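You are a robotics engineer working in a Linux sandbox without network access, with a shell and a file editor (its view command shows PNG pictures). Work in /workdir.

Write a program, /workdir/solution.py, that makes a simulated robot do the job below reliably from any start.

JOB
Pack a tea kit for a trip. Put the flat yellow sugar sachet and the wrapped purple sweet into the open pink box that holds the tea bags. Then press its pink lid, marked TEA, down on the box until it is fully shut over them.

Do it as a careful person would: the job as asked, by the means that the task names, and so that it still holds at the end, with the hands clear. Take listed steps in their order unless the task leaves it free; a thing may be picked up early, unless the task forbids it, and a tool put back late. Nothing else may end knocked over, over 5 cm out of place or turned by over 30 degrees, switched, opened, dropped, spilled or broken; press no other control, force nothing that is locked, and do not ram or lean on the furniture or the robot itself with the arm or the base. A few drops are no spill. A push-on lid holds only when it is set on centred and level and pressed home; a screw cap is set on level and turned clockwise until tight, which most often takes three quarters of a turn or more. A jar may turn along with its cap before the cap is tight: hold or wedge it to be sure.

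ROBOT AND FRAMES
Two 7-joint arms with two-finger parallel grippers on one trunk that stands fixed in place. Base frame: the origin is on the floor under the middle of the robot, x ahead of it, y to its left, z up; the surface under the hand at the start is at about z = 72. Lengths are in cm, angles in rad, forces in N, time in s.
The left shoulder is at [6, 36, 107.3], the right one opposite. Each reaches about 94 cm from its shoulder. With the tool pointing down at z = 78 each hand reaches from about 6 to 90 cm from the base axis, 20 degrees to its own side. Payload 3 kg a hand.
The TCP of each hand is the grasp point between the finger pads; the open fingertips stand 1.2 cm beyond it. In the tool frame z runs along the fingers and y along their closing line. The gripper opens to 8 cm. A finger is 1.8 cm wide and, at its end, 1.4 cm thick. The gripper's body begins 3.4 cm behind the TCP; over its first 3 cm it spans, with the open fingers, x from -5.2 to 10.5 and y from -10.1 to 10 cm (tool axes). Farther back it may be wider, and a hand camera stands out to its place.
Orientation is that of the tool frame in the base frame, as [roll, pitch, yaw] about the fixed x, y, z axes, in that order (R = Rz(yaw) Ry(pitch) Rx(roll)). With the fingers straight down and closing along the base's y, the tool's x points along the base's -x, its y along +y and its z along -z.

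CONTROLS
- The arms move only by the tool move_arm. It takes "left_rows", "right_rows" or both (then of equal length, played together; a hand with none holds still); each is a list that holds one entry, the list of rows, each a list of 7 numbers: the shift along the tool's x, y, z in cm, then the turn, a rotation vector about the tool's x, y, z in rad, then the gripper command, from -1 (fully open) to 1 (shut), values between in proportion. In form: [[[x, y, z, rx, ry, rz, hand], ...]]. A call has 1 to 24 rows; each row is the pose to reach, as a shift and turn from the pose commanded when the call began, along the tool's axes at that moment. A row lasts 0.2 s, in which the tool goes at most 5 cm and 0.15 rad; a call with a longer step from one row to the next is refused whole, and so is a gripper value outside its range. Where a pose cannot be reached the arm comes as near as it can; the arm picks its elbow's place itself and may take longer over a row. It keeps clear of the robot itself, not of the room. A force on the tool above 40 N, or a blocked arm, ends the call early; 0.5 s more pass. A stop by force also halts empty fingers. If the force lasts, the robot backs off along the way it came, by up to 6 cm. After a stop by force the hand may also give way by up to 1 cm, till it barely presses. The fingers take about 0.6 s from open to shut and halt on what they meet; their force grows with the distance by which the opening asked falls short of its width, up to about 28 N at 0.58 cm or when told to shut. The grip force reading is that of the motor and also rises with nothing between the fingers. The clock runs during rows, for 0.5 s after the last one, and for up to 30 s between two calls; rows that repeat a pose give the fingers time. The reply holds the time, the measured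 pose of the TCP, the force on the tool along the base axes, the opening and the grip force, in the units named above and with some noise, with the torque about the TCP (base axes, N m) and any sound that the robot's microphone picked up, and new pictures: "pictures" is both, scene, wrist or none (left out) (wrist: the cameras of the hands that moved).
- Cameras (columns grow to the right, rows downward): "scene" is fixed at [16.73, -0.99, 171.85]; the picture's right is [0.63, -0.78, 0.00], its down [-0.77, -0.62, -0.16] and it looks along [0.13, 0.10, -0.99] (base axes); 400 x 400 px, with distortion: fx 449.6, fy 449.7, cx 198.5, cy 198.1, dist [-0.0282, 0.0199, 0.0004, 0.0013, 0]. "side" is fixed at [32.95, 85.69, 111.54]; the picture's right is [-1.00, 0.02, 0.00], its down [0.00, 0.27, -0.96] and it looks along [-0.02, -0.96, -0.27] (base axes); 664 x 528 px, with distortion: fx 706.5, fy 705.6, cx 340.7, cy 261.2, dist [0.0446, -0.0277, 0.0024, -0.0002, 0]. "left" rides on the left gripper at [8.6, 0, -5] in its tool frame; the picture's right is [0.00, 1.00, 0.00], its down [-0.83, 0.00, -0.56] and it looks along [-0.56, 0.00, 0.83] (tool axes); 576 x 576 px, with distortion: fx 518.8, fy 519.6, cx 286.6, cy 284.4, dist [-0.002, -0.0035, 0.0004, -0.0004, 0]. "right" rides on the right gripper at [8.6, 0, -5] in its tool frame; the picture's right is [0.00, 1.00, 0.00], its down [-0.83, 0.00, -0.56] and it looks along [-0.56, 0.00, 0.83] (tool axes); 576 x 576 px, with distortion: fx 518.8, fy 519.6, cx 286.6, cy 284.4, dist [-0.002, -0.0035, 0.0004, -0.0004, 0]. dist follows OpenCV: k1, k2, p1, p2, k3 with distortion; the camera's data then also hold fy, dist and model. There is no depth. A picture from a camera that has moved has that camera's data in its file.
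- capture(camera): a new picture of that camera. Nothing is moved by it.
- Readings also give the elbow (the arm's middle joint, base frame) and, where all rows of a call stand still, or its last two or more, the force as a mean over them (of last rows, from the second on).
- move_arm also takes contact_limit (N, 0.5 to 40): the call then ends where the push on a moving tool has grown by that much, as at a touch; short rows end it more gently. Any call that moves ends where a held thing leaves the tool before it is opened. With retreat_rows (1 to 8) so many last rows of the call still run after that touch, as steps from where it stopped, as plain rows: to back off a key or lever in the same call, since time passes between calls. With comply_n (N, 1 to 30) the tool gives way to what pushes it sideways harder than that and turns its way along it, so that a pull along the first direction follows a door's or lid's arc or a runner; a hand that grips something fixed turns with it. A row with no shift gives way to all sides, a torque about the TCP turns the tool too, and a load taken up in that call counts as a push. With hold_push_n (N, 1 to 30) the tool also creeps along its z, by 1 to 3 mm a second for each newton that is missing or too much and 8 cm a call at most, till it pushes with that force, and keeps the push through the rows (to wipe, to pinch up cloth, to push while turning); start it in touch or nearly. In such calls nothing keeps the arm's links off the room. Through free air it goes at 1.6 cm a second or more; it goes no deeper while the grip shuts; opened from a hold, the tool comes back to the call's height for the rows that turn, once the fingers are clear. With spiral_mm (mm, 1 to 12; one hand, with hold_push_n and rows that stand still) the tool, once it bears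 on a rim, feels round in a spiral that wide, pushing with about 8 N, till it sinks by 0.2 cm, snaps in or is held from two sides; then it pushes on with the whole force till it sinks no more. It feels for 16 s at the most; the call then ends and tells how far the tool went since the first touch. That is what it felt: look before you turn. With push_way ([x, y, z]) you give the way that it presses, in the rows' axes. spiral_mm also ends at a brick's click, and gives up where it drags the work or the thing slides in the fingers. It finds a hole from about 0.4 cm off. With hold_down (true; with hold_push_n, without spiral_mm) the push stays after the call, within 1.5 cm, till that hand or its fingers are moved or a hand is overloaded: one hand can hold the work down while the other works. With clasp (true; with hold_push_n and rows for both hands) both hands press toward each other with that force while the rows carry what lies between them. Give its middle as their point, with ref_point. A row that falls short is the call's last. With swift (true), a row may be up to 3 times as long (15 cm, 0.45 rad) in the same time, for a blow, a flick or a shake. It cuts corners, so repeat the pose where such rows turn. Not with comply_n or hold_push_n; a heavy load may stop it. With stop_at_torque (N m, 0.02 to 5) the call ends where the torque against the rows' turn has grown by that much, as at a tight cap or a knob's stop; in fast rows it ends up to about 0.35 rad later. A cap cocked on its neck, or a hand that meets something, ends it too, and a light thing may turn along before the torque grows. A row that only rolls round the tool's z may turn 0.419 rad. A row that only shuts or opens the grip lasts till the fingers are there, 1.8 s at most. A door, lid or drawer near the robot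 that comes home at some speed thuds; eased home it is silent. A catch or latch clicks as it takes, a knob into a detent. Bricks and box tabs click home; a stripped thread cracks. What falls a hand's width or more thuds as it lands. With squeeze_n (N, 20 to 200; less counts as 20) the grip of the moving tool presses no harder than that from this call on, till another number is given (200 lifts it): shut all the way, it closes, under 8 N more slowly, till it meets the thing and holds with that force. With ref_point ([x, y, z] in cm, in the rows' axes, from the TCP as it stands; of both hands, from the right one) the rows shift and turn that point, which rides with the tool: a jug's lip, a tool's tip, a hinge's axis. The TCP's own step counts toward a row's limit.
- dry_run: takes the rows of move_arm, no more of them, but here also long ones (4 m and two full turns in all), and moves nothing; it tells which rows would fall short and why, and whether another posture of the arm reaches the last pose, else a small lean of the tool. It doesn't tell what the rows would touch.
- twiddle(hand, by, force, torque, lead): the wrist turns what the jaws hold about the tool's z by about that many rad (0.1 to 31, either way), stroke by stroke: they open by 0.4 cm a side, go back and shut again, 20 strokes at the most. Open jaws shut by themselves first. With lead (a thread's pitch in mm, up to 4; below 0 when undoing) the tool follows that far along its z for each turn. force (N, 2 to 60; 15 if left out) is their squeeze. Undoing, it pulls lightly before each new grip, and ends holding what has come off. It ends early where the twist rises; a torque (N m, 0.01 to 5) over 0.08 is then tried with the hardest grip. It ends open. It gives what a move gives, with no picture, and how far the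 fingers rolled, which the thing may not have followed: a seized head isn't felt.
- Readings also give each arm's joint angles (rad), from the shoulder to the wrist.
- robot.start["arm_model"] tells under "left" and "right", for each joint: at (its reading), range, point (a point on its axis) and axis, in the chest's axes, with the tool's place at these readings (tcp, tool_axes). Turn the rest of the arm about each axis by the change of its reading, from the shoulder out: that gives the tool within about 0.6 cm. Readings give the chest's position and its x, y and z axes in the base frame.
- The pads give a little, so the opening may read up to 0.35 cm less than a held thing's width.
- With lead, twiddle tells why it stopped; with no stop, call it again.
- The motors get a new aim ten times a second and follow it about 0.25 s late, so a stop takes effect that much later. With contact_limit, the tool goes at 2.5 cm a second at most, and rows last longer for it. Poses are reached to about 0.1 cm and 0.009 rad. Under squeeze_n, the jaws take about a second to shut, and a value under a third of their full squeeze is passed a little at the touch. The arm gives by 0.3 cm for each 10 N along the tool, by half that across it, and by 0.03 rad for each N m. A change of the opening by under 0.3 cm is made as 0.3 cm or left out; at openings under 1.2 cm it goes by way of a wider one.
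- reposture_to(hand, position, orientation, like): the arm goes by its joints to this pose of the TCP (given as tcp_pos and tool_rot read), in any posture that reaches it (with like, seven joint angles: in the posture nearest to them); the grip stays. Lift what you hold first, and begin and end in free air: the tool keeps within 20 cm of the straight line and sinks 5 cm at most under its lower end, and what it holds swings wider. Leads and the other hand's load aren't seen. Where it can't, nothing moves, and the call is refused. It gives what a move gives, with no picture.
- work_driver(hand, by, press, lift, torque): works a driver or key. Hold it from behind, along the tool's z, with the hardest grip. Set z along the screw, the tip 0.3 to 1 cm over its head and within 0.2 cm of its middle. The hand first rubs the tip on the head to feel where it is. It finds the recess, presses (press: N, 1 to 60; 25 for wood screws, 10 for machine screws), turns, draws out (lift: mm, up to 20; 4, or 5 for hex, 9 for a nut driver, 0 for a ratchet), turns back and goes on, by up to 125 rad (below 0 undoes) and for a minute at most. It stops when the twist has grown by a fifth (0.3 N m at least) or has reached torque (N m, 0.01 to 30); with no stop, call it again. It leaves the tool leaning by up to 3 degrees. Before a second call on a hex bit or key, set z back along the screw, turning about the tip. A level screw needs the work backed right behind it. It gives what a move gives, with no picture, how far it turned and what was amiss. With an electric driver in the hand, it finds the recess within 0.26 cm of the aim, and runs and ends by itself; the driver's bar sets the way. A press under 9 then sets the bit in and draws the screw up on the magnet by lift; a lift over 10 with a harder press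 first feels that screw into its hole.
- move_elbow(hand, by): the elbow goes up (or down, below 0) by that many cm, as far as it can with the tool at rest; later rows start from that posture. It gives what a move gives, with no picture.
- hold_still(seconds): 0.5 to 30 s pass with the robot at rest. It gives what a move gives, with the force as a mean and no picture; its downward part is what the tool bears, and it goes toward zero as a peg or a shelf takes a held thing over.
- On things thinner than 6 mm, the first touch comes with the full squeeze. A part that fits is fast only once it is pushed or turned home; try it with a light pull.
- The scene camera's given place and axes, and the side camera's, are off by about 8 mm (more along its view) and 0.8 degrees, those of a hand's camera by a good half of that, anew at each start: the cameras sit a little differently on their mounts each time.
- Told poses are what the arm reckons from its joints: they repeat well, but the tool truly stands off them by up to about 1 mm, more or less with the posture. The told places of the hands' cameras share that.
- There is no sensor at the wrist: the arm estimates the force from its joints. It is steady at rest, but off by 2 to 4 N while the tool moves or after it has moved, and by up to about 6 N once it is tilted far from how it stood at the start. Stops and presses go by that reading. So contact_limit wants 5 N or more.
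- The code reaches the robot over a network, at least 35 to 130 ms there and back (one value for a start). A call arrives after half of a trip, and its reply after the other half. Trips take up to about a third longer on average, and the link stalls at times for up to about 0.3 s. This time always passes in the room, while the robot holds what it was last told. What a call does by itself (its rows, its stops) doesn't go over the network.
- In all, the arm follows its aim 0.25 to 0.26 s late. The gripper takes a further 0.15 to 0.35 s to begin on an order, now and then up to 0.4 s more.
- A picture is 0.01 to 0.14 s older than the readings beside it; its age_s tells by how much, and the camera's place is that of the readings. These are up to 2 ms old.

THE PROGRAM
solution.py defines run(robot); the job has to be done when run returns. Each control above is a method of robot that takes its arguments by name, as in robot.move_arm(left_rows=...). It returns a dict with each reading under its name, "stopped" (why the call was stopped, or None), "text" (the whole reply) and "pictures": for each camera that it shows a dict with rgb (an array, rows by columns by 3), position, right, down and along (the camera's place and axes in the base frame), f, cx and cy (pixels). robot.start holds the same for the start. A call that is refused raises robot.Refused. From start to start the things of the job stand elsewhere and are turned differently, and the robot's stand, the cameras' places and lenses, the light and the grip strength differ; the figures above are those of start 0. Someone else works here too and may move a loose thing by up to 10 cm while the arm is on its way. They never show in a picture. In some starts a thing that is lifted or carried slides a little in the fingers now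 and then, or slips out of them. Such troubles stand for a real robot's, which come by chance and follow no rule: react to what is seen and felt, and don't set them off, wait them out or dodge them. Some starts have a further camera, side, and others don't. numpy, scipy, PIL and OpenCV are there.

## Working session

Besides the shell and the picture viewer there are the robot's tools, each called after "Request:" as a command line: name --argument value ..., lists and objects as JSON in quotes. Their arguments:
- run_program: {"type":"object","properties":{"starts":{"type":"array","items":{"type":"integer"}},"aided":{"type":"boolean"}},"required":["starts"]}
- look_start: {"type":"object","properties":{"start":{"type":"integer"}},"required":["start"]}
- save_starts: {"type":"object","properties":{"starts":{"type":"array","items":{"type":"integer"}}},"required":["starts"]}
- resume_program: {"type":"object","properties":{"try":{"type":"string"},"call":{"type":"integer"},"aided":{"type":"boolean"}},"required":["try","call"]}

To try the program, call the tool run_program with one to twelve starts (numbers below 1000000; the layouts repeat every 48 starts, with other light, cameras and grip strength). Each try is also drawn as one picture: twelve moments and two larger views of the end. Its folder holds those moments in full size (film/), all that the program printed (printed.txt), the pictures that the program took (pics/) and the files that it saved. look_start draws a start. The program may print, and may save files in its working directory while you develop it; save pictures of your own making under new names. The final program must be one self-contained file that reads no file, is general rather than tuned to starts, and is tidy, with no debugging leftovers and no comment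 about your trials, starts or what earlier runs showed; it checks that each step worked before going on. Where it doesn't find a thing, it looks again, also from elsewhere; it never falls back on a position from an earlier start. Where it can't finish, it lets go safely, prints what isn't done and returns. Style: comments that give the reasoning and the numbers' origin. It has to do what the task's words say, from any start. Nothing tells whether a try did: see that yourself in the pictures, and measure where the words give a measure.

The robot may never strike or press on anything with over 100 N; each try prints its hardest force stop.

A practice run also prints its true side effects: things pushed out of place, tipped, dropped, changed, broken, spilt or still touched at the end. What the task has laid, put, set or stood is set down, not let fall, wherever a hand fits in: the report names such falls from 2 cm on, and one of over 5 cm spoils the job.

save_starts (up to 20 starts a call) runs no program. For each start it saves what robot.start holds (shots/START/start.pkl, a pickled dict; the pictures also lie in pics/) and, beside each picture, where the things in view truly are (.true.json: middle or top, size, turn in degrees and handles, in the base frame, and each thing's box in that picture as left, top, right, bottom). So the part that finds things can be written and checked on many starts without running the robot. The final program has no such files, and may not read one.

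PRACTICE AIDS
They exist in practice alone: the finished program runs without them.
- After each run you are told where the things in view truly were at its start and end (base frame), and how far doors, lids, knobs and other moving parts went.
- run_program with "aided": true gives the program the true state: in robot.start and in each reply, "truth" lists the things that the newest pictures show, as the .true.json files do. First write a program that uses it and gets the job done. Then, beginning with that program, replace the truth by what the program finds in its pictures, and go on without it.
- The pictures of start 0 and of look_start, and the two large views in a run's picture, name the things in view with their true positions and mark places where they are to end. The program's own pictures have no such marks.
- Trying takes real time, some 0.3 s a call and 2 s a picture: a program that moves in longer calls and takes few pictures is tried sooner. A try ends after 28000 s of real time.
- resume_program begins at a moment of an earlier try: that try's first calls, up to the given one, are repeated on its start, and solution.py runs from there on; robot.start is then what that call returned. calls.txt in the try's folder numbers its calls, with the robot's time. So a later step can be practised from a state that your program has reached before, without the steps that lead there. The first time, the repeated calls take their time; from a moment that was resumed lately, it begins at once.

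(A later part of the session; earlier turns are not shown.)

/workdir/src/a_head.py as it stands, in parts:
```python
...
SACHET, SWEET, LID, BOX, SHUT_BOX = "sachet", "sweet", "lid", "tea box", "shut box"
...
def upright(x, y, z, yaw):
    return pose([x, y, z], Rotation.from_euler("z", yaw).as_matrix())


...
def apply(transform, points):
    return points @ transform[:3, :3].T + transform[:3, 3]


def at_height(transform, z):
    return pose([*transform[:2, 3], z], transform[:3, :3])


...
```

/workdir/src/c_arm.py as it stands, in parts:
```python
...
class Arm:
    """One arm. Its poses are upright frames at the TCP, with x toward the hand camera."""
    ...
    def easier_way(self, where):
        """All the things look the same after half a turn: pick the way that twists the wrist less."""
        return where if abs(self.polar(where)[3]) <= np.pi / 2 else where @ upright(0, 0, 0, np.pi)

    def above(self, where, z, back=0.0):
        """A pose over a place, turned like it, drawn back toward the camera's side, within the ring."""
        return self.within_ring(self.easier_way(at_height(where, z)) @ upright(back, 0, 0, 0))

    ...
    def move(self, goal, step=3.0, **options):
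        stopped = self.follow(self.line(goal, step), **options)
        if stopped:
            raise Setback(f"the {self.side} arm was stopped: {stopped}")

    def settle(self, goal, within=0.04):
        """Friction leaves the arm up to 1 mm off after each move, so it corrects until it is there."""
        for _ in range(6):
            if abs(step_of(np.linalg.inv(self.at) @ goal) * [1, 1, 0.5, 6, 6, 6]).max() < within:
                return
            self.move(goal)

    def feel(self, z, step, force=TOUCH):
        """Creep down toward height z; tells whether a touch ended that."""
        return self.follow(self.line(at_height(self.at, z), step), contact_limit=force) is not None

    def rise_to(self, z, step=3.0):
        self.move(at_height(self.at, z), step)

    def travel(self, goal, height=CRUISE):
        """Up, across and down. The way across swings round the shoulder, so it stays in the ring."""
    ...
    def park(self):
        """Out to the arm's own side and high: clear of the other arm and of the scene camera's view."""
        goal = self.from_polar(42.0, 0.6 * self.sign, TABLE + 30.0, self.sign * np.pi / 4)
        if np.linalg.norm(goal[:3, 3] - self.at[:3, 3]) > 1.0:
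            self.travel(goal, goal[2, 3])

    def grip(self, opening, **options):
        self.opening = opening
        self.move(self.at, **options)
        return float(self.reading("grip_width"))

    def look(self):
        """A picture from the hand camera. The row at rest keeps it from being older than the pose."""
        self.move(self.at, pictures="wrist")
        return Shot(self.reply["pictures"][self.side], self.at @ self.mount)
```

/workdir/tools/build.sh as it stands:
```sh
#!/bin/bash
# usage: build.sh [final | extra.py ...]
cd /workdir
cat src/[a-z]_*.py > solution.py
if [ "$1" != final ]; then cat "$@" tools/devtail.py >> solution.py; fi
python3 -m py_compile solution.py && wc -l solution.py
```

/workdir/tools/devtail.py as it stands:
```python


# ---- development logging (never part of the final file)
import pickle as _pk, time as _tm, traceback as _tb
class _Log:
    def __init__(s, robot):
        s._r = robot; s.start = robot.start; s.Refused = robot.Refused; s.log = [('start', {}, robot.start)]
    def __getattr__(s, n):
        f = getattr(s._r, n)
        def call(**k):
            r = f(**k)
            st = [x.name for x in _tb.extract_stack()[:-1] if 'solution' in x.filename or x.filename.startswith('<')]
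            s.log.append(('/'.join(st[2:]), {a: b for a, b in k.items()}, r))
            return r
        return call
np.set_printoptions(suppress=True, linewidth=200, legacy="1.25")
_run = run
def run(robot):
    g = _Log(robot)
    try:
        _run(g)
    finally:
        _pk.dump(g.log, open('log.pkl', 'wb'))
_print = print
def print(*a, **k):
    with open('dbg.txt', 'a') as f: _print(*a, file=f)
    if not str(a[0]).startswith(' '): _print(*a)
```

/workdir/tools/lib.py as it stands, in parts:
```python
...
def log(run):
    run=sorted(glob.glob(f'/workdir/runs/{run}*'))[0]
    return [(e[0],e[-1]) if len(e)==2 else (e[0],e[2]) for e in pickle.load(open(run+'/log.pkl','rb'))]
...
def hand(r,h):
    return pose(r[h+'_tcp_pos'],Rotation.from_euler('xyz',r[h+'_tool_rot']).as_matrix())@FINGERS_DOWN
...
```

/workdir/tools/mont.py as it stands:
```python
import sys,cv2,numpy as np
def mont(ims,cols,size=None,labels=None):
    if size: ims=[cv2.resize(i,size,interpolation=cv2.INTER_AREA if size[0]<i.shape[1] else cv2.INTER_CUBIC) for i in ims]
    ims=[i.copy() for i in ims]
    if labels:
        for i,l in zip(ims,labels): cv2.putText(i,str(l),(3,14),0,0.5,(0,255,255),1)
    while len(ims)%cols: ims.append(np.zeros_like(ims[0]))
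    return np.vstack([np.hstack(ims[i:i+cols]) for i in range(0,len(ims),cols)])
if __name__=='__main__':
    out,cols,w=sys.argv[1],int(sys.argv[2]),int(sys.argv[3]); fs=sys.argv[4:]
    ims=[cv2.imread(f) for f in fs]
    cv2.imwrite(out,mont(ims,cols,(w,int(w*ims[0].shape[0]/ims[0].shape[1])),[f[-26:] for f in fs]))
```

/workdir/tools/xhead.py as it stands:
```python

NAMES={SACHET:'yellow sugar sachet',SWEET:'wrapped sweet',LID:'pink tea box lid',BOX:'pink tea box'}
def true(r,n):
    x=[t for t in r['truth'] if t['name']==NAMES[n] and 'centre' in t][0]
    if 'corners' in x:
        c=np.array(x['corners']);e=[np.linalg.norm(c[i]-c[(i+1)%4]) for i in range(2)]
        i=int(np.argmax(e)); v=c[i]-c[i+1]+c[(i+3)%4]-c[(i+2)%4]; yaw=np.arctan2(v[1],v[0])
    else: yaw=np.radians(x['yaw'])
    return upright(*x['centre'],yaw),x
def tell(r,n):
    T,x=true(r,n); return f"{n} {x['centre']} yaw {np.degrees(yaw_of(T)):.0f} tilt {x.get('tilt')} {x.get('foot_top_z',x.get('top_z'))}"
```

```bash
cd /workdir && cat > tools/hold.py <<'E'
from lib import *
N=('yellow sugar sachet','wrapped sweet','pink tea box lid')
for run in sys.argv[1:]:
  for d in sorted(glob.glob(f'/workdir/runs/{run}')):
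    print('==',d[14:]); last=None
    for i,(t,k,r) in enumerate(pickle.load(open(d+'/log.pkl','rb'))):
        if 'time' not in r or not i: continue
        h='left' if 'left_rows' in k else 'right'; H=hand(r,h)
        if r[h+'_gripper_force']<0.5 or r[h+'_grip_width']<0.3:
            if last: print(); last=None
            continue
        for x in r.get('truth',[]):
            if x['name'] in N and 'centre' in x:
                p=apply(np.linalg.inv(H),np.array(x['centre']))
                if np.linalg.norm(p)<3.3 and abs(p[1])<0.4:
                    if last!=x['name']: print(' ',x['name'][-6:],i,r[h+'_gripper_force'],end=': '); last=x['name']
                    print(f"{H[2,3]:.0f}({p[0]:.1f},{p[2]:.1f}{','+str(x['tilt']) if x.get('tilt') else ''})",end=' ')
E
cd tools; python3 hold.py '012_start18' '012_start20' '012_start1' '010_start[0357]' 009_start4 | cut -c1-330; python3 hold.py 012_start15 | cut -c1-200 | head -8
```

```text
== 012_start18
  sachet 29 1.9: 73(-0.0,-1.0) 74(0.0,-1.0) 74(0.0,-1.0) 81(0.0,-1.1) 81(0.1,-1.1) 81(0.1,-1.1) 79(0.0,-1.0) 79(0.0,-1.0) 79(0.0,-1.0) 76(0.0,-1.0) 76(0.0,-1.1) 
   sweet 60 17.0: 74(-0.1,-1.2) 75(-0.0,-1.2) 75(-0.0,-1.2) 82(-0.0,-1.2) 82(0.0,-1.2,1) 82(-0.1,-1.2,1) 79(0.0,-1.2) 79(0.0,-1.2) 79(-0.0,-1.2,1) 77(-0.1,-1.2,1) 77(-0.1,-1.2,1) 
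  ox lid 108 16.0: 74(0.1,-1.0) 75(0.1,-1.0) 75(0.1,-0.9) 82(0.1,-1.0) 81(0.1,-1.0) 81(0.1,-0.9) 79(0.1,-1.0,1) 79(0.1,-1.0,1) 78(0.1,-1.0) 78(0.0,-1.0) 78(0.0,-1.0)   sachet 119 16.2: 78(-0.1,-3.3)   ox lid 119 16.2: 78(0.0,-1.0)   sachet 120 16.2: 78(0.0,-2.5)   ox lid 120 16.2: 78(0.0,-1.0)   sachet 121 16.1: 78(0.0,-2.5)   o
== 012_start20
  sachet 29 1.8: 73(0.1,-1.0) 74(0.1,-1.0) 74(0.1,-1.1) 81(0.1,-1.1) 82(-0.0,-1.0) 81(0.0,-1.1) 79(0.0,-1.1) 79(0.0,-1.1) 79(0.0,-1.1) 79(0.1,-1.1) 76(-0.0,-1.0) 76(-0.0,-1.0) 
   sweet 59 17.8: 74(0.0,-1.1) 75(0.0,-1.2) 75(0.0,-1.1) 82(0.0,-1.1) 82(0.0,-1.1,1) 82(0.0,-1.1) 79(0.0,-1.1) 79(0.0,-1.2) 79(0.0,-1.2) 77(0.0,-1.1) 77(0.0,-1.1) 
  ox lid 91 18.6: 73(0.0,-0.9) 74(0.1,-1.0) 74(0.1,-1.0) 81(0.1,-1.2) 
== 012_start1
  sachet 29 1.7: 73(0.1,-1.1) 74(0.1,-1.0) 74(0.0,-1.0) 81(0.0,-1.0) 81(0.0,-1.0) 81(0.0,-1.1) 79(0.0,-1.1) 79(0.0,-1.0) 79(0.0,-1.0) 76(0.0,-1.0) 76(0.0,-1.0) 
   sweet 73 18.0: 74(-0.0,-1.1) 75(-0.1,-1.2) 75(-0.1,-1.2) 82(-0.1,-1.2) 82(-0.2,-1.2,1) 82(-0.1,-1.2,1) 79(-0.1,-1.3,1) 79(-0.2,-1.3,1) 79(-0.1,-1.2) 79(-0.2,-1.2,1) 77(-0.1,-1.3,1) 77(-0.1,-1.3,1) 
  ox lid 108 19.0: 74(0.1,-0.9) 75(0.1,-1.0) 75(0.1,-1.0) 81(-0.0,-1.3) 
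== 010_start0
  sachet 30 1.4: 73(0.0,-0.9) 73(0.0,-0.9) 74(-0.0,-0.9) 81(0.0,-1.0) 81(0.0,-1.0) 81(0.1,-0.9) 79(0.0,-1.0) 79(0.0,-1.0) 79(0.1,-1.0) 76(0.0,-1.0) 
   sweet 55 18.3: 73(-0.1,-0.8) 73(-0.1,-0.8) 74(-0.0,-0.8) 81(-0.1,-0.8) 81(-0.0,-0.8) 81(-0.0,-0.7) 79(-0.0,-0.8) 79(-0.0,-0.9) 79(-0.0,-0.8) 77(-0.1,-0.8,1) 
  ox lid 80 18.8: 74(0.0,-0.9) 74(0.0,-0.9) 75(0.1,-0.9) 81(-0.0,-1.0) 82(0.1,-1.0) 82(0.1,-1.0) 79(0.1,-1.0) 79(0.1,-1.0) 79(0.0,-1.0)   sachet 89 18.9: 78(-0.1,-3.3)   ox lid 89 18.9: 78(0.1,-1.0)   sachet 90 19.2: 78(0.1,-3.3)   ox lid 90 19.2: 78(0.1,-1.0)   sachet 91 18.8: 78(-0.0,-3.3)   ox lid 91 18.8: 78(0.1,-1.0)   sach
== 010_start3
  sachet 27 0.5: 73(0.1,-1.0) 
  sachet 29 1.3: 73(0.1,-1.0) 73(0.1,-1.0) 74(0.1,-1.0) 81(0.1,-1.1) 81(0.2,-1.0) 81(0.1,-1.0) 79(0.2,-1.0) 79(0.2,-1.1) 79(0.1,-1.0) 76(0.2,-1.0) 
   sweet 56 17.8: 73(0.1,-0.9) 73(0.1,-0.9) 74(0.1,-0.9) 81(0.2,-0.9) 81(0.2,-0.9) 81(0.2,-0.9) 79(0.2,-0.9,1) 79(0.2,-0.9,1) 79(0.2,-0.8,1) 77(0.1,-0.9) 
  ox lid 82 19.0: 74(0.2,-1.0) 74(0.2,-1.0) 75(0.1,-1.0) 82(0.1,-1.0) 82(0.2,-1.0,1) 82(0.2,-1.1,1) 79(0.2,-1.0,1) 79(0.2,-1.0,1) 79(0.2,-1.0) 78(0.1,-1.0) 78(0.1,-1.0)   sachet 93 19.3: 78(0.2,-2.5)   ox lid 93 19.3: 78(0.1,-1.0)   sachet 94 19.6: 78(0.1,-2.5)   ox lid 94 19.6: 78(0.1,-1.0)   sachet 95 19.2: 77(0.2,-2.4)   ox l
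== 010_start5
  sachet 55 1.6: 73(0.1,-0.9) 73(0.1,-0.9) 74(0.1,-0.9) 81(0.1,-1.0) 81(0.1,-1.0) 81(0.0,-1.0) 79(0.1,-0.9) 79(0.1,-0.9) 79(0.1,-0.9) 76(0.1,-0.9) 
   sweet 80 18.2: 73(0.0,-0.9) 73(0.0,-0.9) 74(-0.0,-0.8) 81(0.1,-0.8) 81(0.0,-0.8) 81(-0.0,-0.8,1) 79(0.0,-0.8) 79(0.0,-0.8) 79(-0.0,-0.8) 77(0.1,-0.8) 
  ox lid 106 17.2: 74(0.2,-1.0) 74(0.2,-1.0) 75(0.2,-1.1) 82(0.3,-1.0) 82(0.2,-1.1) 82(0.2,-1.1) 82(0.2,-1.1) 102(0.2,-1.1) 102(0.3,-1.1) 102(0.3,-1.1) == 010_start7
  sachet 138 1.5: 73(0.1,-1.0) 73(0.1,-1.0) 74(0.1,-0.9) 81(0.1,-1.0) 81(0.1,-1.0) 81(0.1,-1.0) 79(0.1,-0.9) 79(0.1,-0.9) 79(0.1,-1.0) 76(0.0,-0.9) 
   sweet 164 17.9: 73(0.0,-0.7) 73(0.0,-0.7) 74(0.0,-0.8) 81(-0.0,-0.7) 81(0.0,-0.9,1) 81(0.0,-0.9) 79(0.1,-0.8) 79(0.1,-0.8) 79(0.1,-0.8) 77(0.0,-0.8) 
  ox lid 189 18.9: 74(0.2,-0.9) 74(0.2,-0.9) 75(0.2,-0.9) 81(0.2,-0.9) 81(0.1,-1.0,1) 81(0.1,-1.0) 81(0.1,-1.0) 102(0.1,-1.0) 102(0.2,-1.0) 102(0.2,-0.9) == 009_start4
  sachet 34 1.9: 73(-0.1,-1.0) 73(-0.1,-1.0) 74(-0.1,-0.9) 81(-0.1,-1.0) 81(-0.1,-0.9) 81(-0.2,-1.0) 79(-0.1,-1.0) 79(-0.2,-1.0) 79(-0.1,-1.0) 76(-0.1,-0.9) 
   sweet 62 17.8: 73(-0.3,-0.7) 73(-0.3,-0.7) 74(-0.3,-0.8) 81(-0.2,-0.7) 81(-0.3,-0.7,1) 81(-0.3,-0.7,1) 79(-0.3,-0.8) 79(-0.3,-0.8) 79(-0.3,-0.8) 77(-0.3,-0.8) 
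  ox lid 90 18.3: 73(0.0,-0.9) 73(0.0,-0.9) 74(-0.0,-1.0) 81(0.0,-1.0) 81(0.0,-0.9) 81(0.0,-1.0) 79(0.0,-0.9) 79(0.0,-1.0) 79(-0.0,-1.0)   sachet 99 18.2: 78(-0.0,-3.2)   ox lid 99 18.2: 78(-0.0,-0.9)   sachet 100 18.4: 78(-0.0,-3.2)   ox lid 100 18.4: 78(-0.0,-0.9)   sachet 101 19.0: 78(0.1,-2.5)   ox lid 101 19.0: 78(-0.0,-1.0
== 012_start15
  sachet 29 1.6: 73(-0.1,-1.0) 74(-0.0,-1.0) 74(-0.1,-1.0) 81(-0.0,-1.0) 81(0.0,-1.0) 81(0.0,-1.0) 79(-0.0,-1.0) 79(-0.0,-1.0) 79(-0.0,-1.0) 76(0.0,-1.0) 76(0.0,-1.0) 
   sweet 53 17.3: 74(-0.0,-1.1) 75(-0.0,-1.1) 75(-0.0,-1.1) 82(-0.0,-1.2) 82(0.0,-1.2) 82(-0.0,-1.2) 79(0.0,-1.2) 79(0.0,-1.2) 79(-0.0,-1.2) 77(0.0,-1.2) 77(-0.1,-1.2) 
  ox lid 85 17.0: 74(-2.7,-1.0) 75(-2.7,-1.0) 75(-2.7,-1.0) 82(-2.7,-1.0) 82(-2.8,-1.0) 82(-2.8,-1.0) 74(-2.7,-1.0) 74(-2.7,-1.0) 
  ox lid 114 17.5: 74(2.8,-1.0) 75(2.8,-1.1) 75(2.9,-1.1) 82(2.8,-1.1) 82(2.9,-1.0) 82(2.9,-1.1) 74(2.8,-0.9,1) 74(2.8,-1.0,1) 
  ox lid 144 18.2: 74(2.7,-1.0) 75(2.7,-1.0) 75(2.7,-1.1) 82(2.8,-1.1,1) 82(2.8,-1.0) 82(2.7,-1.0) 74(2.8,-1.1) 74(2.7,-1.0) 
  ox lid 173 17.8: 74(2.9,-1.0) 75(2.9,-1.0) 75(2.9,-1.0) 82(2.8,-1.1) 82(2.8,-1.1,1) 82(2.9,-1.0,1) 74(2.9,-1.0) 74(2.9,-1.0) 
  ox lid 202 18.4: 74(2.8,-0.9) 75(2.9,-0.9) 74(2.9,-0.9) 82(2.9,-0.9) 82(2.8,-0.9,1) 82(2.8,-0.9) 74(2.9,-1.0,1) 74(2.9,-1.0,1) 
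```

```bash
cd /workdir && sed -n 88,93p runs/012_start20/calls.txt | cut -c1-200; cat > solution.py <<'E'
import numpy as np
def run(robot):
    def mv(rows,**k):
        r=robot.move_arm(right_rows=[rows],**k)
        x=[t for t in r['truth'] if t['name']=='pink tea box lid' and 'centre' in t][0]
        print(r['time'],'tcp',r['right_tcp_pos'],'lid',np.round(np.array(x['centre'])-r['right_tcp_pos'],2),x['tilt'],r['right_grip_width'],r['right_gripper_force'],r['stopped'])
    mv([[0,0,0.1,0,0,0,-1],[0,0,0.2,0,0,0,-1]])
    mv([[0,0,0,0,0,0,1]],squeeze_n=20)
    mv([[0,0,-0.5,0,0,0,1],[0,0,-1,0,0,0,1]])
    mv([[0,0,0,0,0,0,1]],pictures='wrist')
    mv([[0,0,-2.33*k,0,0,0,1] for k in (1,2,3)])
    for i in range(4): mv([[0,0,0,0,0,0,1]])
    for i in range(3):
        mv([[2.5*k,0,0,0,0,0,1] for k in (1,2,3)])
        mv([[-2.5*k,0,0,0,0,0,1] for k in (1,2,3)])
E
```

```text
88 149.7 s move_arm
89 152.2 s move_arm
90 154.4 s move_arm
91 155.8 s move_arm
92 156.7 s move_arm
93 157.5 s move_arm
```

Request:
resume_program --try "012_start20" --call 90 --aided true

```text
start 20: the program ran to its end; ended at 170 s after 15 calls; force stops 0; side effects: tea box/cap is still touched; picture: runs/013_start20/film.png
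truly, at the start (base frame, cm): yellow sugar sachet middle [35.0, -5.0, 72.3]; pink tea box top [23.8, 21.3, 72.3], turned -69.0 degrees; wrapped sweet middle [43.6, -5.9, 72.5], turned -57.0 degrees; pink tea box middle [23.8, 21.3, 74.3], turned -69.0 degrees; gold-banded cup middle [49.2, 32.9, 75.5], turned 165.0 degrees; lid middle [65.0, -26.0, 93.0], turned -90.0 degrees; pink sugar box lid middle [56.5, 0.0, 76.5], turned 28.0 degrees; pink tea box lid middle [34.0, 34.0, 72.5], turned -90.0 degrees; pink sugar box middle [56.5, 0.0, 74.3], turned 28.0 degrees; small paper scrap middle [65.4, 47.7, 72.1], its own corners [[64.9, 48.8, 72.1], [64.9, 46.6, 72.1], [65.9, 46.6, 72.1], [65.9, 48.8, 72.0]], 100% lying open; gold-banded cup middle [51.6, 22.6, 75.5], turned 175.0 degrees; kettle base contact middle [76.5, -3.0, 74.6], slid to -0.0 (shut 0.0, open 0.4); water bottle middle [65.0, -26.0, 82.6], turned -90.0 degrees; black kettle base middle [76.5, -3.0, 73.2], turned -90.0 degrees; black napkin holder middle [67.5, 16.5, 75.7], turned -140.0 degrees; sponge middle [52.0, -23.0, 73.6]
truly, at the end (base frame, cm): yellow sugar sachet middle [23.8, 21.3, 75.1]; pink tea box top [23.8, 21.3, 72.3], turned -69.0 degrees; wrapped sweet middle [23.3, 19.5, 75.4], turned -8.0 degrees; pink tea box middle [23.8, 21.3, 74.3], turned -69.0 degrees; pink tea box lid middle [34.0, 33.9, 80.5], turned -90.0 degrees; gold-banded cup middle [49.2, 32.9, 75.5], turned 165.0 degrees; tea bag middle [23.8, 21.3, 74.3]; gold-banded cup middle [51.6, 22.6, 75.5], turned 175.0 degrees; small paper scrap middle [65.4, 47.7, 72.1], its own corners [[64.9, 48.8, 72.1], [64.9, 46.6, 72.1], [65.9, 46.6, 72.1], [65.9, 48.8, 72.0]], 100% lying open; black napkin holder middle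 [67.5, 16.5, 75.7], turned -140.0 degrees; pink sugar box lid middle [56.5, 0.0, 76.5], turned 28.0 degrees; pink sugar box middle [56.5, 0.0, 74.3], turned 28.0 degrees
truly, parts that move: kettle base contact slides from 0 (shut) to 4 (open) mm: -0 at the start, -0 to -0 on the way, -0 at the end
155.4 tcp [34.03, 34.04, 73.3] lid [-0.03 -0.04 -0.8 ] 0 7.99 0.1 None
157.3 tcp [34.04, 34.04, 73.3] lid [-0.04 -0.04 -0.7 ] 0 7.35 16.6 None
158.2 tcp [34.07, 34.06, 74.35] lid [ 0.03 -0.06 -0.75] 0 7.35 17.1 None
158.9 tcp [34.05, 34.06, 74.32] lid [ 0.05 -0.06 -0.72] 0 7.35 16.9 None
160.1 tcp [34.04, 33.98, 81.29] lid [ 0.06  0.02 -0.79] 0 7.35 16.4 None
160.9 tcp [33.97, 34.06, 81.31] lid [ 0.03 -0.06 -0.81] 0 7.35 16.4 None
161.6 tcp [33.98, 34.06, 81.31] lid [ 0.02 -0.06 -0.81] 0 7.35 16.6 None
162.4 tcp [33.98, 34.06, 81.31] lid [ 0.02 -0.06 -0.81] 0 7.35 16.2 None
163.1 tcp [33.98, 34.06, 81.31] lid [ 0.02 -0.06 -0.81] 0 7.35 16.2 None
164.3 tcp [34.01, 26.56, 81.35] lid [-0.01 -0.06 -0.75] 0 7.35 16.5 None
165.4 tcp [33.95, 34.09, 81.36] lid [ 0.05  0.01 -0.76] 0 7.35 16.0 None
166.6 tcp [34.06, 26.55, 81.29] lid [-0.06 -0.05 -0.79] 0 7.35 15.9 None
167.9 tcp [33.95, 34.02, 81.25] lid [ 0.05 -0.12 -0.75] 0 7.35 15.6 None
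169.0 tcp [34.05, 26.55, 81.26] lid [ 0.05 -0.05 -0.76] 0 7.35 16.3 None
170.2 tcp [33.97, 34.0, 81.31] lid [ 0.03 -0.1  -0.81] 0 7.35 15.9 None
```

```bash
cd /workdir && sed -i 's/    mv(\[\[0,0,0.1,0,0,0,-1\],\[0,0,0.2,0,0,0,-1\]\])//; s/for i in range(3):/for i in range(1):/; s/for i in range(4)/for i in range(6)/' solution.py && python3 - <<'E'
import pickle
L=pickle.load(open('/workdir/runs/012_start20/log.pkl','rb'))
for i in (91,92,93,94,95):
    k=L[i][1]; print(i,{a:b for a,b in k.items() if 'rows' not in a},[[round(x,2) for x in r] for r in k['right_rows'][0]])
E
```

```text
91 {'squeeze_n': 20} [[0.0, 0.0, 0.0, -0.0, -0.0, -0.0, 1.0]]
92 {} [[-0.0, 0.0, -0.5, -0.0, -0.0, -0.0, 1.0], [-0.0, 0.0, -1.0, -0.0, -0.0, -0.0, 1.0]]
93 {'pictures': 'wrist'} [[0.0, 0.0, -0.0, -0.0, -0.0, -0.0, 1.0]]
94 {} [[-0.0, 0.0, -2.34, -0.0, -0.0, -0.0, 1.0], [-0.01, 0.01, -4.68, -0.0, -0.0, -0.0, 1.0], [-0.01, 0.01, -7.02, -0.0, -0.0, -0.0, 1.0]]
95 {} [[2.44, 2.24, -0.01, 0.0, 0.0, -0.08, 1.0], [4.93, 4.39, -0.01, 0.0, 0.0, -0.15, 1.0], [7.47, 6.45, -0.02, 0.0, 0.0, -0.23, 1.0], [10.05, 8.43, -0.03, 0.0, 0.0, -0.3, 1.0], [12.69, 10.32, -0.04, 0.0, 0.0, -0.38, 1.0]]
```

Request:
resume_program --try "012_start20" --call 90 --aided true

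```text
start 20: the program ran to its end; ended at 166 s after 12 calls; force stops 0; side effects: none; picture: runs/014_start20/film.png
truly, at the start (base frame, cm): yellow sugar sachet middle [35.0, -5.0, 72.3]; pink tea box top [23.8, 21.3, 72.3], turned -69.0 degrees; wrapped sweet middle [43.6, -5.9, 72.5], turned -57.0 degrees; pink tea box middle [23.8, 21.3, 74.3], turned -69.0 degrees; gold-banded cup middle [49.2, 32.9, 75.5], turned 165.0 degrees; lid middle [65.0, -26.0, 93.0], turned -90.0 degrees; pink sugar box lid middle [56.5, 0.0, 76.5], turned 28.0 degrees; pink tea box lid middle [34.0, 34.0, 72.5], turned -90.0 degrees; pink sugar box middle [56.5, 0.0, 74.3], turned 28.0 degrees; small paper scrap middle [65.4, 47.7, 72.1], its own corners [[64.9, 48.8, 72.1], [64.9, 46.6, 72.1], [65.9, 46.6, 72.1], [65.9, 48.8, 72.0]], 100% lying open; gold-banded cup middle [51.6, 22.6, 75.5], turned 175.0 degrees; kettle base contact middle [76.5, -3.0, 74.6], slid to -0.0 (shut 0.0, open 0.4); water bottle middle [65.0, -26.0, 82.6], turned -90.0 degrees; black kettle base middle [76.5, -3.0, 73.2], turned -90.0 degrees; black napkin holder middle [67.5, 16.5, 75.7], turned -140.0 degrees; sponge middle [52.0, -23.0, 73.6]
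truly, at the end (base frame, cm): yellow sugar sachet middle [23.8, 21.3, 75.1]; pink tea box top [23.8, 21.3, 72.3], turned -69.0 degrees; wrapped sweet middle [23.3, 19.5, 75.4], turned -8.0 degrees; pink tea box middle [23.8, 21.3, 74.3], turned -69.0 degrees; pink tea box lid middle [33.6, 26.1, 72.5], turned -86.0 degrees; gold-banded cup middle [49.2, 32.9, 75.5], turned 165.0 degrees; tea bag middle [23.8, 21.3, 74.3]; gold-banded cup middle [51.6, 22.6, 75.5], turned 175.0 degrees; small paper scrap middle [65.4, 47.7, 72.1], its own corners [[64.9, 48.8, 72.1], [64.9, 46.6, 72.1], [65.9, 46.6, 72.1], [65.9, 48.8, 72.0]], 100% lying open; black napkin holder middle [67.5, 16.5, 75.7], turned -140.0 degrees; pink sugar box lid middle [56.5, 0.0, 76.5], turned 28.0 degrees; pink sugar box middle [56.5, 0.0, 74.3], turned 28.0 degrees
truly, parts that move: kettle base contact slides from 0 (shut) to 4 (open) mm: -0 at the start, -0 to -0 on the way, -0 at the end
155.8 tcp [34.04, 34.02, 73.51] lid [-0.04 -0.02 -0.91] 0 7.37 18.2 None
156.7 tcp [34.07, 34.04, 74.47] lid [ 0.03 -0.04 -0.97] 0 7.37 18.2 None
157.5 tcp [34.06, 34.05, 74.46] lid [ 0.04 -0.05 -0.96] 0 7.37 19.4 None
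158.6 tcp [34.03, 34.02, 81.42] lid [-0.03 -0.02 -0.92] 0 7.37 18.2 None
159.4 tcp [34.02, 34.04, 81.52] lid [-0.02 -0.04 -1.02] 0 7.37 18.6 None
160.1 tcp [34.01, 34.04, 81.52] lid [-0.01 -0.04 -1.02] 0 7.37 18.1 None
160.9 tcp [34.01, 34.04, 81.52] lid [-0.01 -0.04 -1.02] 0 7.37 18.9 None
161.6 tcp [34.01, 34.04, 81.52] lid [-0.01 -0.04 -1.02] 0 7.37 18.5 None
162.4 tcp [34.01, 34.04, 81.52] lid [-0.01 -0.04 -1.02] 0 7.37 18.5 None
163.1 tcp [34.01, 34.04, 81.52] lid [-0.01 -0.04 -1.02] 0 7.37 18.4 None
164.4 tcp [34.07, 26.56, 81.48] lid [-0.47 -0.46 -8.88] 1 6.78 0.1 stopped in row 3 (right hand): the held thing left the tool; the commanded pose is now the measured one
166.4 tcp [34.1, 34.04, 81.49] lid [-0.5  -7.94 -8.99] 0 0.0 17.1 None
```

```bash
cd /workdir && cat > tools/x3.py <<'E'

def run(robot):
    a=Arm(robot,'right'); Arm(robot,'left').park()
    home=upright(*true(robot.start,SACHET)[0][:2,3]+[-1,39],72,np.pi/2)
    a.travel(a.above(home,95)); a.look()
    for name,tips in [(LID,0.12),(LID,0.35)]*5:
        T,x=true(a.reply,name)
        if x['tilt']>3 or T[2,3]>73: print('off table',tell(a.reply,name)); break
        g=a.easier_way(at_height(T,77)); a.opening=8; a.travel(g,80); a.settle(g); a.move(at_height(g,73.8),1); a.feel(73.2+tips,0.1)
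        w=a.grip(0,squeeze_n=20); out=[]
        def rel():
            p=apply(np.linalg.inv(a.at),true(a.reply,name)[0][:3,3]); out.append(f"({p[0]:.2f},{p[2]:.2f})")
        try:
            rel(); a.rise_to(74.5,.5); rel(); a.rise_to(81.5); rel()
            for d in (-9,0):
                a.travel(a.easier_way(upright(home[0,3]+3,home[1,3]+d-1,81.5,np.pi/2+d*0.03)),81.5); rel()
            a.rise_to(73.2+tips+0.3,1); a.feel(73.2+tips,0.1); rel()
        except Setback as e: out.append('LOST'); rel()
        print(tips,w,*out)
        a.grip(8); a.rise_to(88); a.look()
E
tools/build.sh tools/xhead.py tools/x3.py
```

```text
983 solution.py
```

Request:
run_program --starts '[20,1,22]' --aided true

```text
start 20: the program ran to its end; ended at 197 s after 156 calls; force stops 0; side effects: none; picture: runs/015_start20/film.png
truly, at the start (base frame, cm): yellow sugar sachet middle [35.0, -5.0, 72.3]; pink tea box top [23.8, 21.3, 72.3], turned -69.0 degrees; wrapped sweet middle [43.6, -5.9, 72.5], turned -57.0 degrees; pink tea box middle [23.8, 21.3, 74.3], turned -69.0 degrees; gold-banded cup middle [49.2, 32.9, 75.5], turned 165.0 degrees; lid middle [65.0, -26.0, 93.0], turned -90.0 degrees; pink sugar box lid middle [56.5, 0.0, 76.5], turned 28.0 degrees; pink tea box lid middle [34.0, 34.0, 72.5], turned -90.0 degrees; pink sugar box middle [56.5, 0.0, 74.3], turned 28.0 degrees; small paper scrap middle [65.4, 47.7, 72.1], its own corners [[64.9, 48.8, 72.1], [64.9, 46.6, 72.1], [65.9, 46.6, 72.1], [65.9, 48.8, 72.0]], 100% lying open; gold-banded cup middle [51.6, 22.6, 75.5], turned 175.0 degrees; kettle base contact middle [76.5, -3.0, 74.6], slid to -0.0 (shut 0.0, open 0.4); water bottle middle [65.0, -26.0, 82.6], turned -90.0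 degrees; black kettle base middle [76.5, -3.0, 73.2], turned -90.0 degrees; black napkin holder middle [67.5, 16.5, 75.7], turned -140.0 degrees; sponge middle [52.0, -23.0, 73.6]
truly, at the end (base frame, cm): yellow sugar sachet middle [35.0, -5.0, 72.3]; pink tea box top [23.8, 21.3, 72.3], turned -69.0 degrees; wrapped sweet middle [43.6, -5.9, 72.5], turned -57.0 degrees; pink tea box middle [23.8, 21.3, 74.3], turned -69.0 degrees; pink tea box lid middle [37.0, 33.0, 72.5], turned -90.0 degrees; gold-banded cup middle [52.2, 32.4, 75.5], turned 170.0 degrees; tea bag middle [23.8, 21.3, 74.4]; gold-banded cup middle [51.6, 22.6, 75.5], turned 175.0 degrees; small paper scrap middle [65.4, 47.7, 72.1], its own corners [[64.9, 48.8, 72.1], [64.9, 46.6, 72.1], [65.9, 46.6, 72.1], [65.9, 48.8, 72.0]], 100% lying open; black napkin holder middle [67.5, 16.5, 75.7], turned -140.0 degrees; pink sugar box lid middle [56.5, 0.0, 76.5], turned 28.0 degrees; pink sugar box middle [56.5, 0.0, 74.3], turned 28.0 degrees
truly, parts that move: kettle base contact slides from 0 (shut) to 4 (open) mm: -0 at the start, -0 to -0 on the way, -0 at the end
0.12 7.37 (-0.02,-0.79) (0.01,-0.83) LOST (-0.19,-8.57)
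0.35 7.37 (-0.00,-0.90) (0.02,-0.92) (-0.07,-0.98) (0.03,-0.96) (-0.04,-0.97) (0.00,-0.98)
0.12 7.37 (0.03,-0.68) (0.01,-0.70) LOST (0.05,-8.90)
0.35 7.37 (-0.04,-0.95) (0.00,-0.95) (-0.05,-1.05) (0.02,-0.98) (-0.04,-1.01) (-0.01,-0.99)
0.12 7.35 (0.03,-0.71) (0.03,-0.76) (0.01,-1.33) (0.02,-1.27) (0.02,-1.28) (0.05,-1.25)
0.35 7.37 (-0.01,-0.96) (-0.00,-1.04) (-0.00,-1.01) (0.01,-1.01) (0.01,-1.02) (0.02,-1.00)
0.12 7.37 (0.05,-0.70) (0.01,-0.74) (0.02,-1.51) (0.05,-1.54) (0.06,-1.57) (0.08,-1.37)
0.35 7.37 (0.02,-0.94) (-0.02,-1.03) (-0.04,-1.00) (-0.07,-0.96) (0.03,-1.02) (0.04,-0.99)
0.12 7.37 (0.05,-0.70) (0.01,-0.74) (0.01,-1.60) (-0.02,-1.55) (0.01,-1.50) (0.07,-1.38)
0.35 7.37 (-0.01,-0.85) (-0.03,-0.87) (-0.05,-0.89) (-0.00,-0.94) (-0.01,-0.88) (0.00,-0.87)

start 1: the program ran to its end; ended at 123 s after 102 calls; force stops 0; side effects: none; picture: runs/015_start1/film.png
truly, at the start (base frame, cm): yellow sugar sachet middle [35.0, -10.0, 72.3]; pink tea box top [33.6, 14.6, 72.3], turned -49.0 degrees; wrapped sweet middle [26.5, -18.7, 72.5], turned 171.0 degrees; pink tea box middle [33.6, 14.6, 74.3], turned -49.0 degrees; pink sugar box lid middle [56.5, -5.0, 76.5], turned 28.0 degrees; gold-banded cup middle [49.2, 27.8, 75.5], turned 165.0 degrees; pink sugar box middle [56.5, -5.0, 74.3], turned 28.0 degrees; lid middle [65.0, -31.0, 93.0], turned -90.0 degrees; gold-banded cup middle [51.6, 17.6, 75.5], turned 175.0 degrees; pink tea box lid middle [34.0, 29.0, 72.5], turned -90.0 degrees; sponge middle [52.0, -28.0, 73.6]; tea bag middle [33.6, 14.6, 74.4]; water bottle middle [65.0, -31.0, 82.6], turned -90.0 degrees; tea bag middle [33.6, 14.6, 73.6]; small paper scrap middle [65.4, 42.7, 72.1], its own corners [[64.9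, 43.8, 72.1], [64.9, 41.6, 72.1], [65.9, 41.6, 72.1], [65.9, 43.8, 72.0]], 100% lying open; tea bag middle [33.6, 14.6, 72.8]
truly, at the end (base frame, cm): yellow sugar sachet middle [35.0, -10.0, 72.3]; pink tea box top [33.5, 14.6, 72.3], turned -49.0 degrees; wrapped sweet middle [26.5, -18.7, 72.5], turned 171.0 degrees; pink tea box middle [33.5, 14.6, 74.3], turned -49.0 degrees; pink tea box lid middle [38.4, 20.3, 75.0], turned -120.0 degrees; tea bag middle [33.5, 14.6, 74.4]; tea bag middle [33.5, 14.6, 73.6]; tea bag middle [33.5, 14.6, 72.8]; gold-banded cup middle [51.6, 17.6, 75.5], turned 175.0 degrees; gold-banded cup middle [51.8, 27.4, 75.5], turned 168.0 degrees; pink sugar box lid middle [56.5, -5.0, 76.5], turned 28.0 degrees; pink sugar box middle [56.5, -5.0, 74.3], turned 28.0 degrees; black napkin holder middle [67.5, 11.5, 75.7], turned -140.0 degrees; small paper scrap middle [65.4, 42.7, 72.1], its own corners [[64.9, 43.8, 72.1], [64.9, 41.6, 72.1], [65.9, 41.6, 72.1], [65.9, 43.8, 72.0]], 100% lying open
truly, parts that move: kettle base contact slides from 0 (shut) to 4 (open) mm: -0 at the start, -0 to -0 on the way, -0 at the end
0.12 7.37 (-0.02,-0.67) (0.00,-0.72) (0.05,-0.70) (-0.02,-0.75) (-0.04,-0.74) (-0.02,-0.67)
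0.35 7.37 (0.02,-1.01) (0.03,-1.03) (-0.01,-1.04) (-0.03,-1.00) (-0.07,-1.04) (-0.05,-1.00)
0.12 7.37 (-0.02,-0.72) (0.03,-0.77) (-0.06,-0.70) (0.03,-0.81) (0.00,-0.77) (0.03,-0.77)
0.35 7.37 (-0.01,-0.91) (-0.02,-0.95) (0.04,-1.07) (0.01,-1.08) (-0.03,-1.13) (-0.03,-1.10)
0.12 7.37 (-0.01,-0.64) (-0.05,-0.73) (-0.05,-0.71) (0.00,-0.76) (-0.05,-0.72) (-0.03,-0.72)
0.35 7.37 (-0.02,-0.93) (-0.02,-0.95) (-0.01,-0.96) LOST (-1.51,-6.22)
off table lid [38.4, 20.3, 75.0] yaw -120 tilt 28 [71.8, 78.2]

start 22: the program ran to its end; ended at 206 s after 168 calls; force stops 0; side effects: none; picture: runs/015_start22/film.png
truly, at the start (base frame, cm): yellow sugar sachet middle [40.0, -15.0, 72.3]; pink tea box top [31.8, 9.2, 72.3], turned 30.0 degrees; wrapped sweet middle [30.0, 0.2, 72.5], turned -64.0 degrees; pink tea box middle [31.8, 9.2, 74.3], turned 30.0 degrees; pink sugar box lid middle [61.5, -10.0, 76.5], turned 28.0 degrees; pink tea box lid middle [39.0, 24.0, 72.5], turned -90.0 degrees; gold-banded cup middle [54.2, 22.9, 75.5], turned 165.0 degrees; pink sugar box middle [61.5, -10.0, 74.3], turned 28.0 degrees; gold-banded cup middle [56.6, 12.6, 75.5], turned 175.0 degrees; tea bag middle [31.8, 9.2, 74.4]; tea bag middle [31.8, 9.2, 73.6]; tea bag middle [31.8, 9.2, 72.8]; black napkin holder middle [72.5, 6.5, 75.7], turned -140.0 degrees; small paper scrap middle [70.4, 37.7, 72.1], its own corners [[69.9, 38.8, 72.1], [69.9, 36.6, 72.1], [70.9, 36.6, 72.1], [70.9, 38.8, 72.0]], 100% lying open; sponge middle [57.0, -33.0, 73.6]; water bottle middle [70.0, -36.0, 82.6], turned -90.0 degrees
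truly, at the end (base frame, cm): yellow sugar sachet middle [40.0, -15.0, 72.3]; pink tea box top [31.8, 9.2, 72.3], turned 30.0 degrees; wrapped sweet middle [30.0, 0.2, 72.5], turned -64.0 degrees; pink tea box middle [31.8, 9.2, 74.3], turned 30.0 degrees; pink tea box lid middle [41.9, 23.1, 72.5], turned -91.0 degrees; gold-banded cup middle [57.1, 22.3, 75.5], turned 178.0 degrees; tea bag middle [31.8, 9.2, 74.4]; tea bag middle [31.8, 9.2, 73.6]; tea bag middle [31.8, 9.2, 72.8]; gold-banded cup middle [56.6, 12.6, 75.5], turned 175.0 degrees; small paper scrap middle [70.4, 37.7, 72.1], its own corners [[69.9, 38.8, 72.1], [69.9, 36.6, 72.1], [70.9, 36.6, 72.1], [70.9, 38.8, 72.0]], 100% lying open; black napkin holder middle [72.5, 6.5, 75.7], turned -140.0 degrees; pink sugar box lid middle [61.5, -10.0, 76.5], turned 28.0 degrees
truly, parts that move: kettle base contact slides from 0 (shut) to 4 (open) mm: -0 at the start, -0 to -0 on the way, -0 at the end
0.12 7.34 (-0.06,-0.70) (-0.06,-0.80) (-0.01,-0.73) (-0.04,-0.75) (-0.07,-0.73) (-0.04,-0.76)
0.35 7.36 (-0.07,-1.05) (-0.12,-0.94) (-0.07,-0.95) (-0.08,-0.96) (-0.12,-1.01) (-0.07,-1.03)
0.12 7.36 (-0.03,-0.67) (-0.10,-0.76) (-0.04,-0.74) (-0.04,-0.71) (-0.07,-0.75) (-0.06,-0.69)
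0.35 7.36 (0.02,-0.88) (0.00,-0.97) (-0.03,-0.91) (-0.02,-0.91) (-0.04,-0.96) (-0.01,-0.96)
0.12 7.35 (0.03,-0.78) (-0.01,-0.73) (0.00,-0.76) (0.02,-0.73) (0.07,-0.74) (0.06,-0.72)
0.35 7.36 (-0.03,-0.92) (-0.03,-0.95) (-0.09,-0.97) (-0.07,-0.92) (-0.04,-0.92) (-0.06,-0.93)
0.12 7.36 (-0.06,-0.65) (-0.10,-0.75) (-0.10,-0.72) (-0.10,-0.73) (-0.09,-0.76) (-0.03,-0.70)
0.35 7.36 (-0.03,-1.06) (-0.03,-1.01) (-0.01,-1.02) (-0.05,-1.05) (-0.02,-1.00) (0.01,-0.96)
0.12 7.35 (0.01,-0.71) (0.05,-0.72) (0.04,-0.72) (0.04,-0.77) (-0.04,-0.73) (-0.02,-0.74)
0.35 7.36 (-0.15,-1.09) (-0.07,-1.01) (-0.05,-1.05) (-0.06,-1.07) (-0.09,-1.09) (-0.06,-0.99)
```

```bash
cd /workdir && sed -i 's/\[(LID,0.12),(LID,0.35)\]\*5/[(LID,0.35)]*6+[(LID,0.12)]*6/; s/home\[0,3\]+3/home[0,3]-0.5/; s/for d in (-9,0)/for d in (-3,1)/' tools/x3.py && tools/build.sh tools/xhead.py tools/x3.py
```

```text
983 solution.py
```

Request:
run_program --starts '[20]' --aided true

```text
start 20: the program ran to its end; ended at 233 s after 206 calls; force stops 0; side effects: none; picture: runs/016_start20/film.png
truly, at the start (base frame, cm): yellow sugar sachet middle [35.0, -5.0, 72.3]; pink tea box top [23.8, 21.3, 72.3], turned -69.0 degrees; wrapped sweet middle [43.6, -5.9, 72.5], turned -57.0 degrees; pink tea box middle [23.8, 21.3, 74.3], turned -69.0 degrees; gold-banded cup middle [49.2, 32.9, 75.5], turned 165.0 degrees; lid middle [65.0, -26.0, 93.0], turned -90.0 degrees; pink sugar box lid middle [56.5, 0.0, 76.5], turned 28.0 degrees; pink tea box lid middle [34.0, 34.0, 72.5], turned -90.0 degrees; pink sugar box middle [56.5, 0.0, 74.3], turned 28.0 degrees; small paper scrap middle [65.4, 47.7, 72.1], its own corners [[64.9, 48.8, 72.1], [64.9, 46.6, 72.1], [65.9, 46.6, 72.1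], [65.9, 48.8, 72.0]], 100% lying open; gold-banded cup middle [51.6, 22.6, 75.5], turned 175.0 degrees; kettle base contact middle [76.5, -3.0, 74.6], slid to -0.0 (shut 0.0, open 0.4); water bottle middle [65.0, -26.0, 82.6], turned -90.0 degrees; black kettle base middle [76.5, -3.0, 73.2], turned -90.0 degrees; black napkin holder middle [67.5, 16.5, 75.7], turned -140.0 degrees; sponge middle [52.0, -23.0, 73.6]
truly, at the end (base frame, cm): yellow sugar sachet middle [35.0, -5.0, 72.3]; pink tea box top [23.8, 21.3, 72.3], turned -69.0 degrees; wrapped sweet middle [43.6, -5.9, 72.5], turned -57.0 degrees; pink tea box middle [23.8, 21.3, 74.3], turned -69.0 degrees; pink tea box lid middle [33.6, 34.0, 72.5], turned -89.0 degrees; tea bag middle [23.8, 21.3, 74.4]; gold-banded cup middle [49.2, 32.9, 75.5], turned 165.0 degrees; gold-banded cup middle [51.6, 22.6, 75.5], turned 175.0 degrees; small paper scrap middle [65.4, 47.7, 72.1], its own corners [[64.9, 48.8, 72.1], [64.9, 46.6, 72.1], [65.9, 46.6, 72.1], [65.9, 48.8, 72.0]], 100% lying open; black napkin holder middle [67.5, 16.5, 75.7], turned -140.0 degrees; pink sugar box lid middle [56.5, 0.0, 76.5], turned 28.0 degrees; pink sugar box middle [56.5, 0.0, 74.3], turned 28.0 degrees
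truly, parts that move: kettle base contact slides from 0 (shut) to 4 (open) mm: -0 at the start, -0 to -0 on the way, -0 at the end
0.35 7.37 (0.02,-0.97) (-0.01,-1.02) (-0.02,-1.04) (0.06,-1.03) (0.04,-0.97) (0.00,-0.99)
0.35 7.37 (-0.04,-0.94) (-0.03,-0.96) (-0.03,-1.01) (-0.07,-1.02) (0.01,-1.00) (-0.01,-0.97)
0.35 7.37 (-0.03,-1.00) (0.01,-1.13) (-0.06,-1.11) (0.01,-1.03) (0.00,-1.09) (-0.03,-1.13)
0.35 7.37 (0.03,-0.91) (0.05,-0.97) (-0.03,-0.97) (0.08,-1.63) (0.04,-1.62) (0.04,-1.59)
0.35 7.37 (-0.06,-0.93) (-0.05,-0.98) (0.03,-1.04) (-0.02,-1.00) (-0.02,-3.14) LOST (0.07,-8.81)
0.35 7.37 (0.03,-0.84) (-0.02,-0.91) LOST (0.12,-9.04)
0.12 7.37 (-0.03,-0.67) (-0.04,-0.76) (-0.03,-0.74) (-0.07,-0.73) (-0.10,-0.76) (-0.02,-0.78)
0.12 7.35 (-0.10,-0.75) (-0.08,-0.79) (-0.08,-0.74) (-0.01,-0.74) (-0.07,-0.79) (-0.01,-0.74)
0.12 7.37 (-0.02,-0.77) (-0.02,-0.84) (-0.02,-0.81) (-0.03,-0.87) (-0.02,-0.80) (-0.09,-1.16)
0.12 7.35 (0.04,-0.71) (0.12,-0.73) (0.12,-0.80) (0.03,-0.78) (0.05,-0.78) (0.06,-0.73)
0.12 7.35 (-0.00,-0.75) (-0.01,-0.75) (0.01,-0.93) (-0.03,-0.94) (-0.01,-0.91) (-0.01,-0.85)
0.12 7.35 (0.04,-0.77) (0.01,-0.71) (0.07,-1.55) (0.02,-1.52) (0.04,-1.52) (0.03,-1.41)
```

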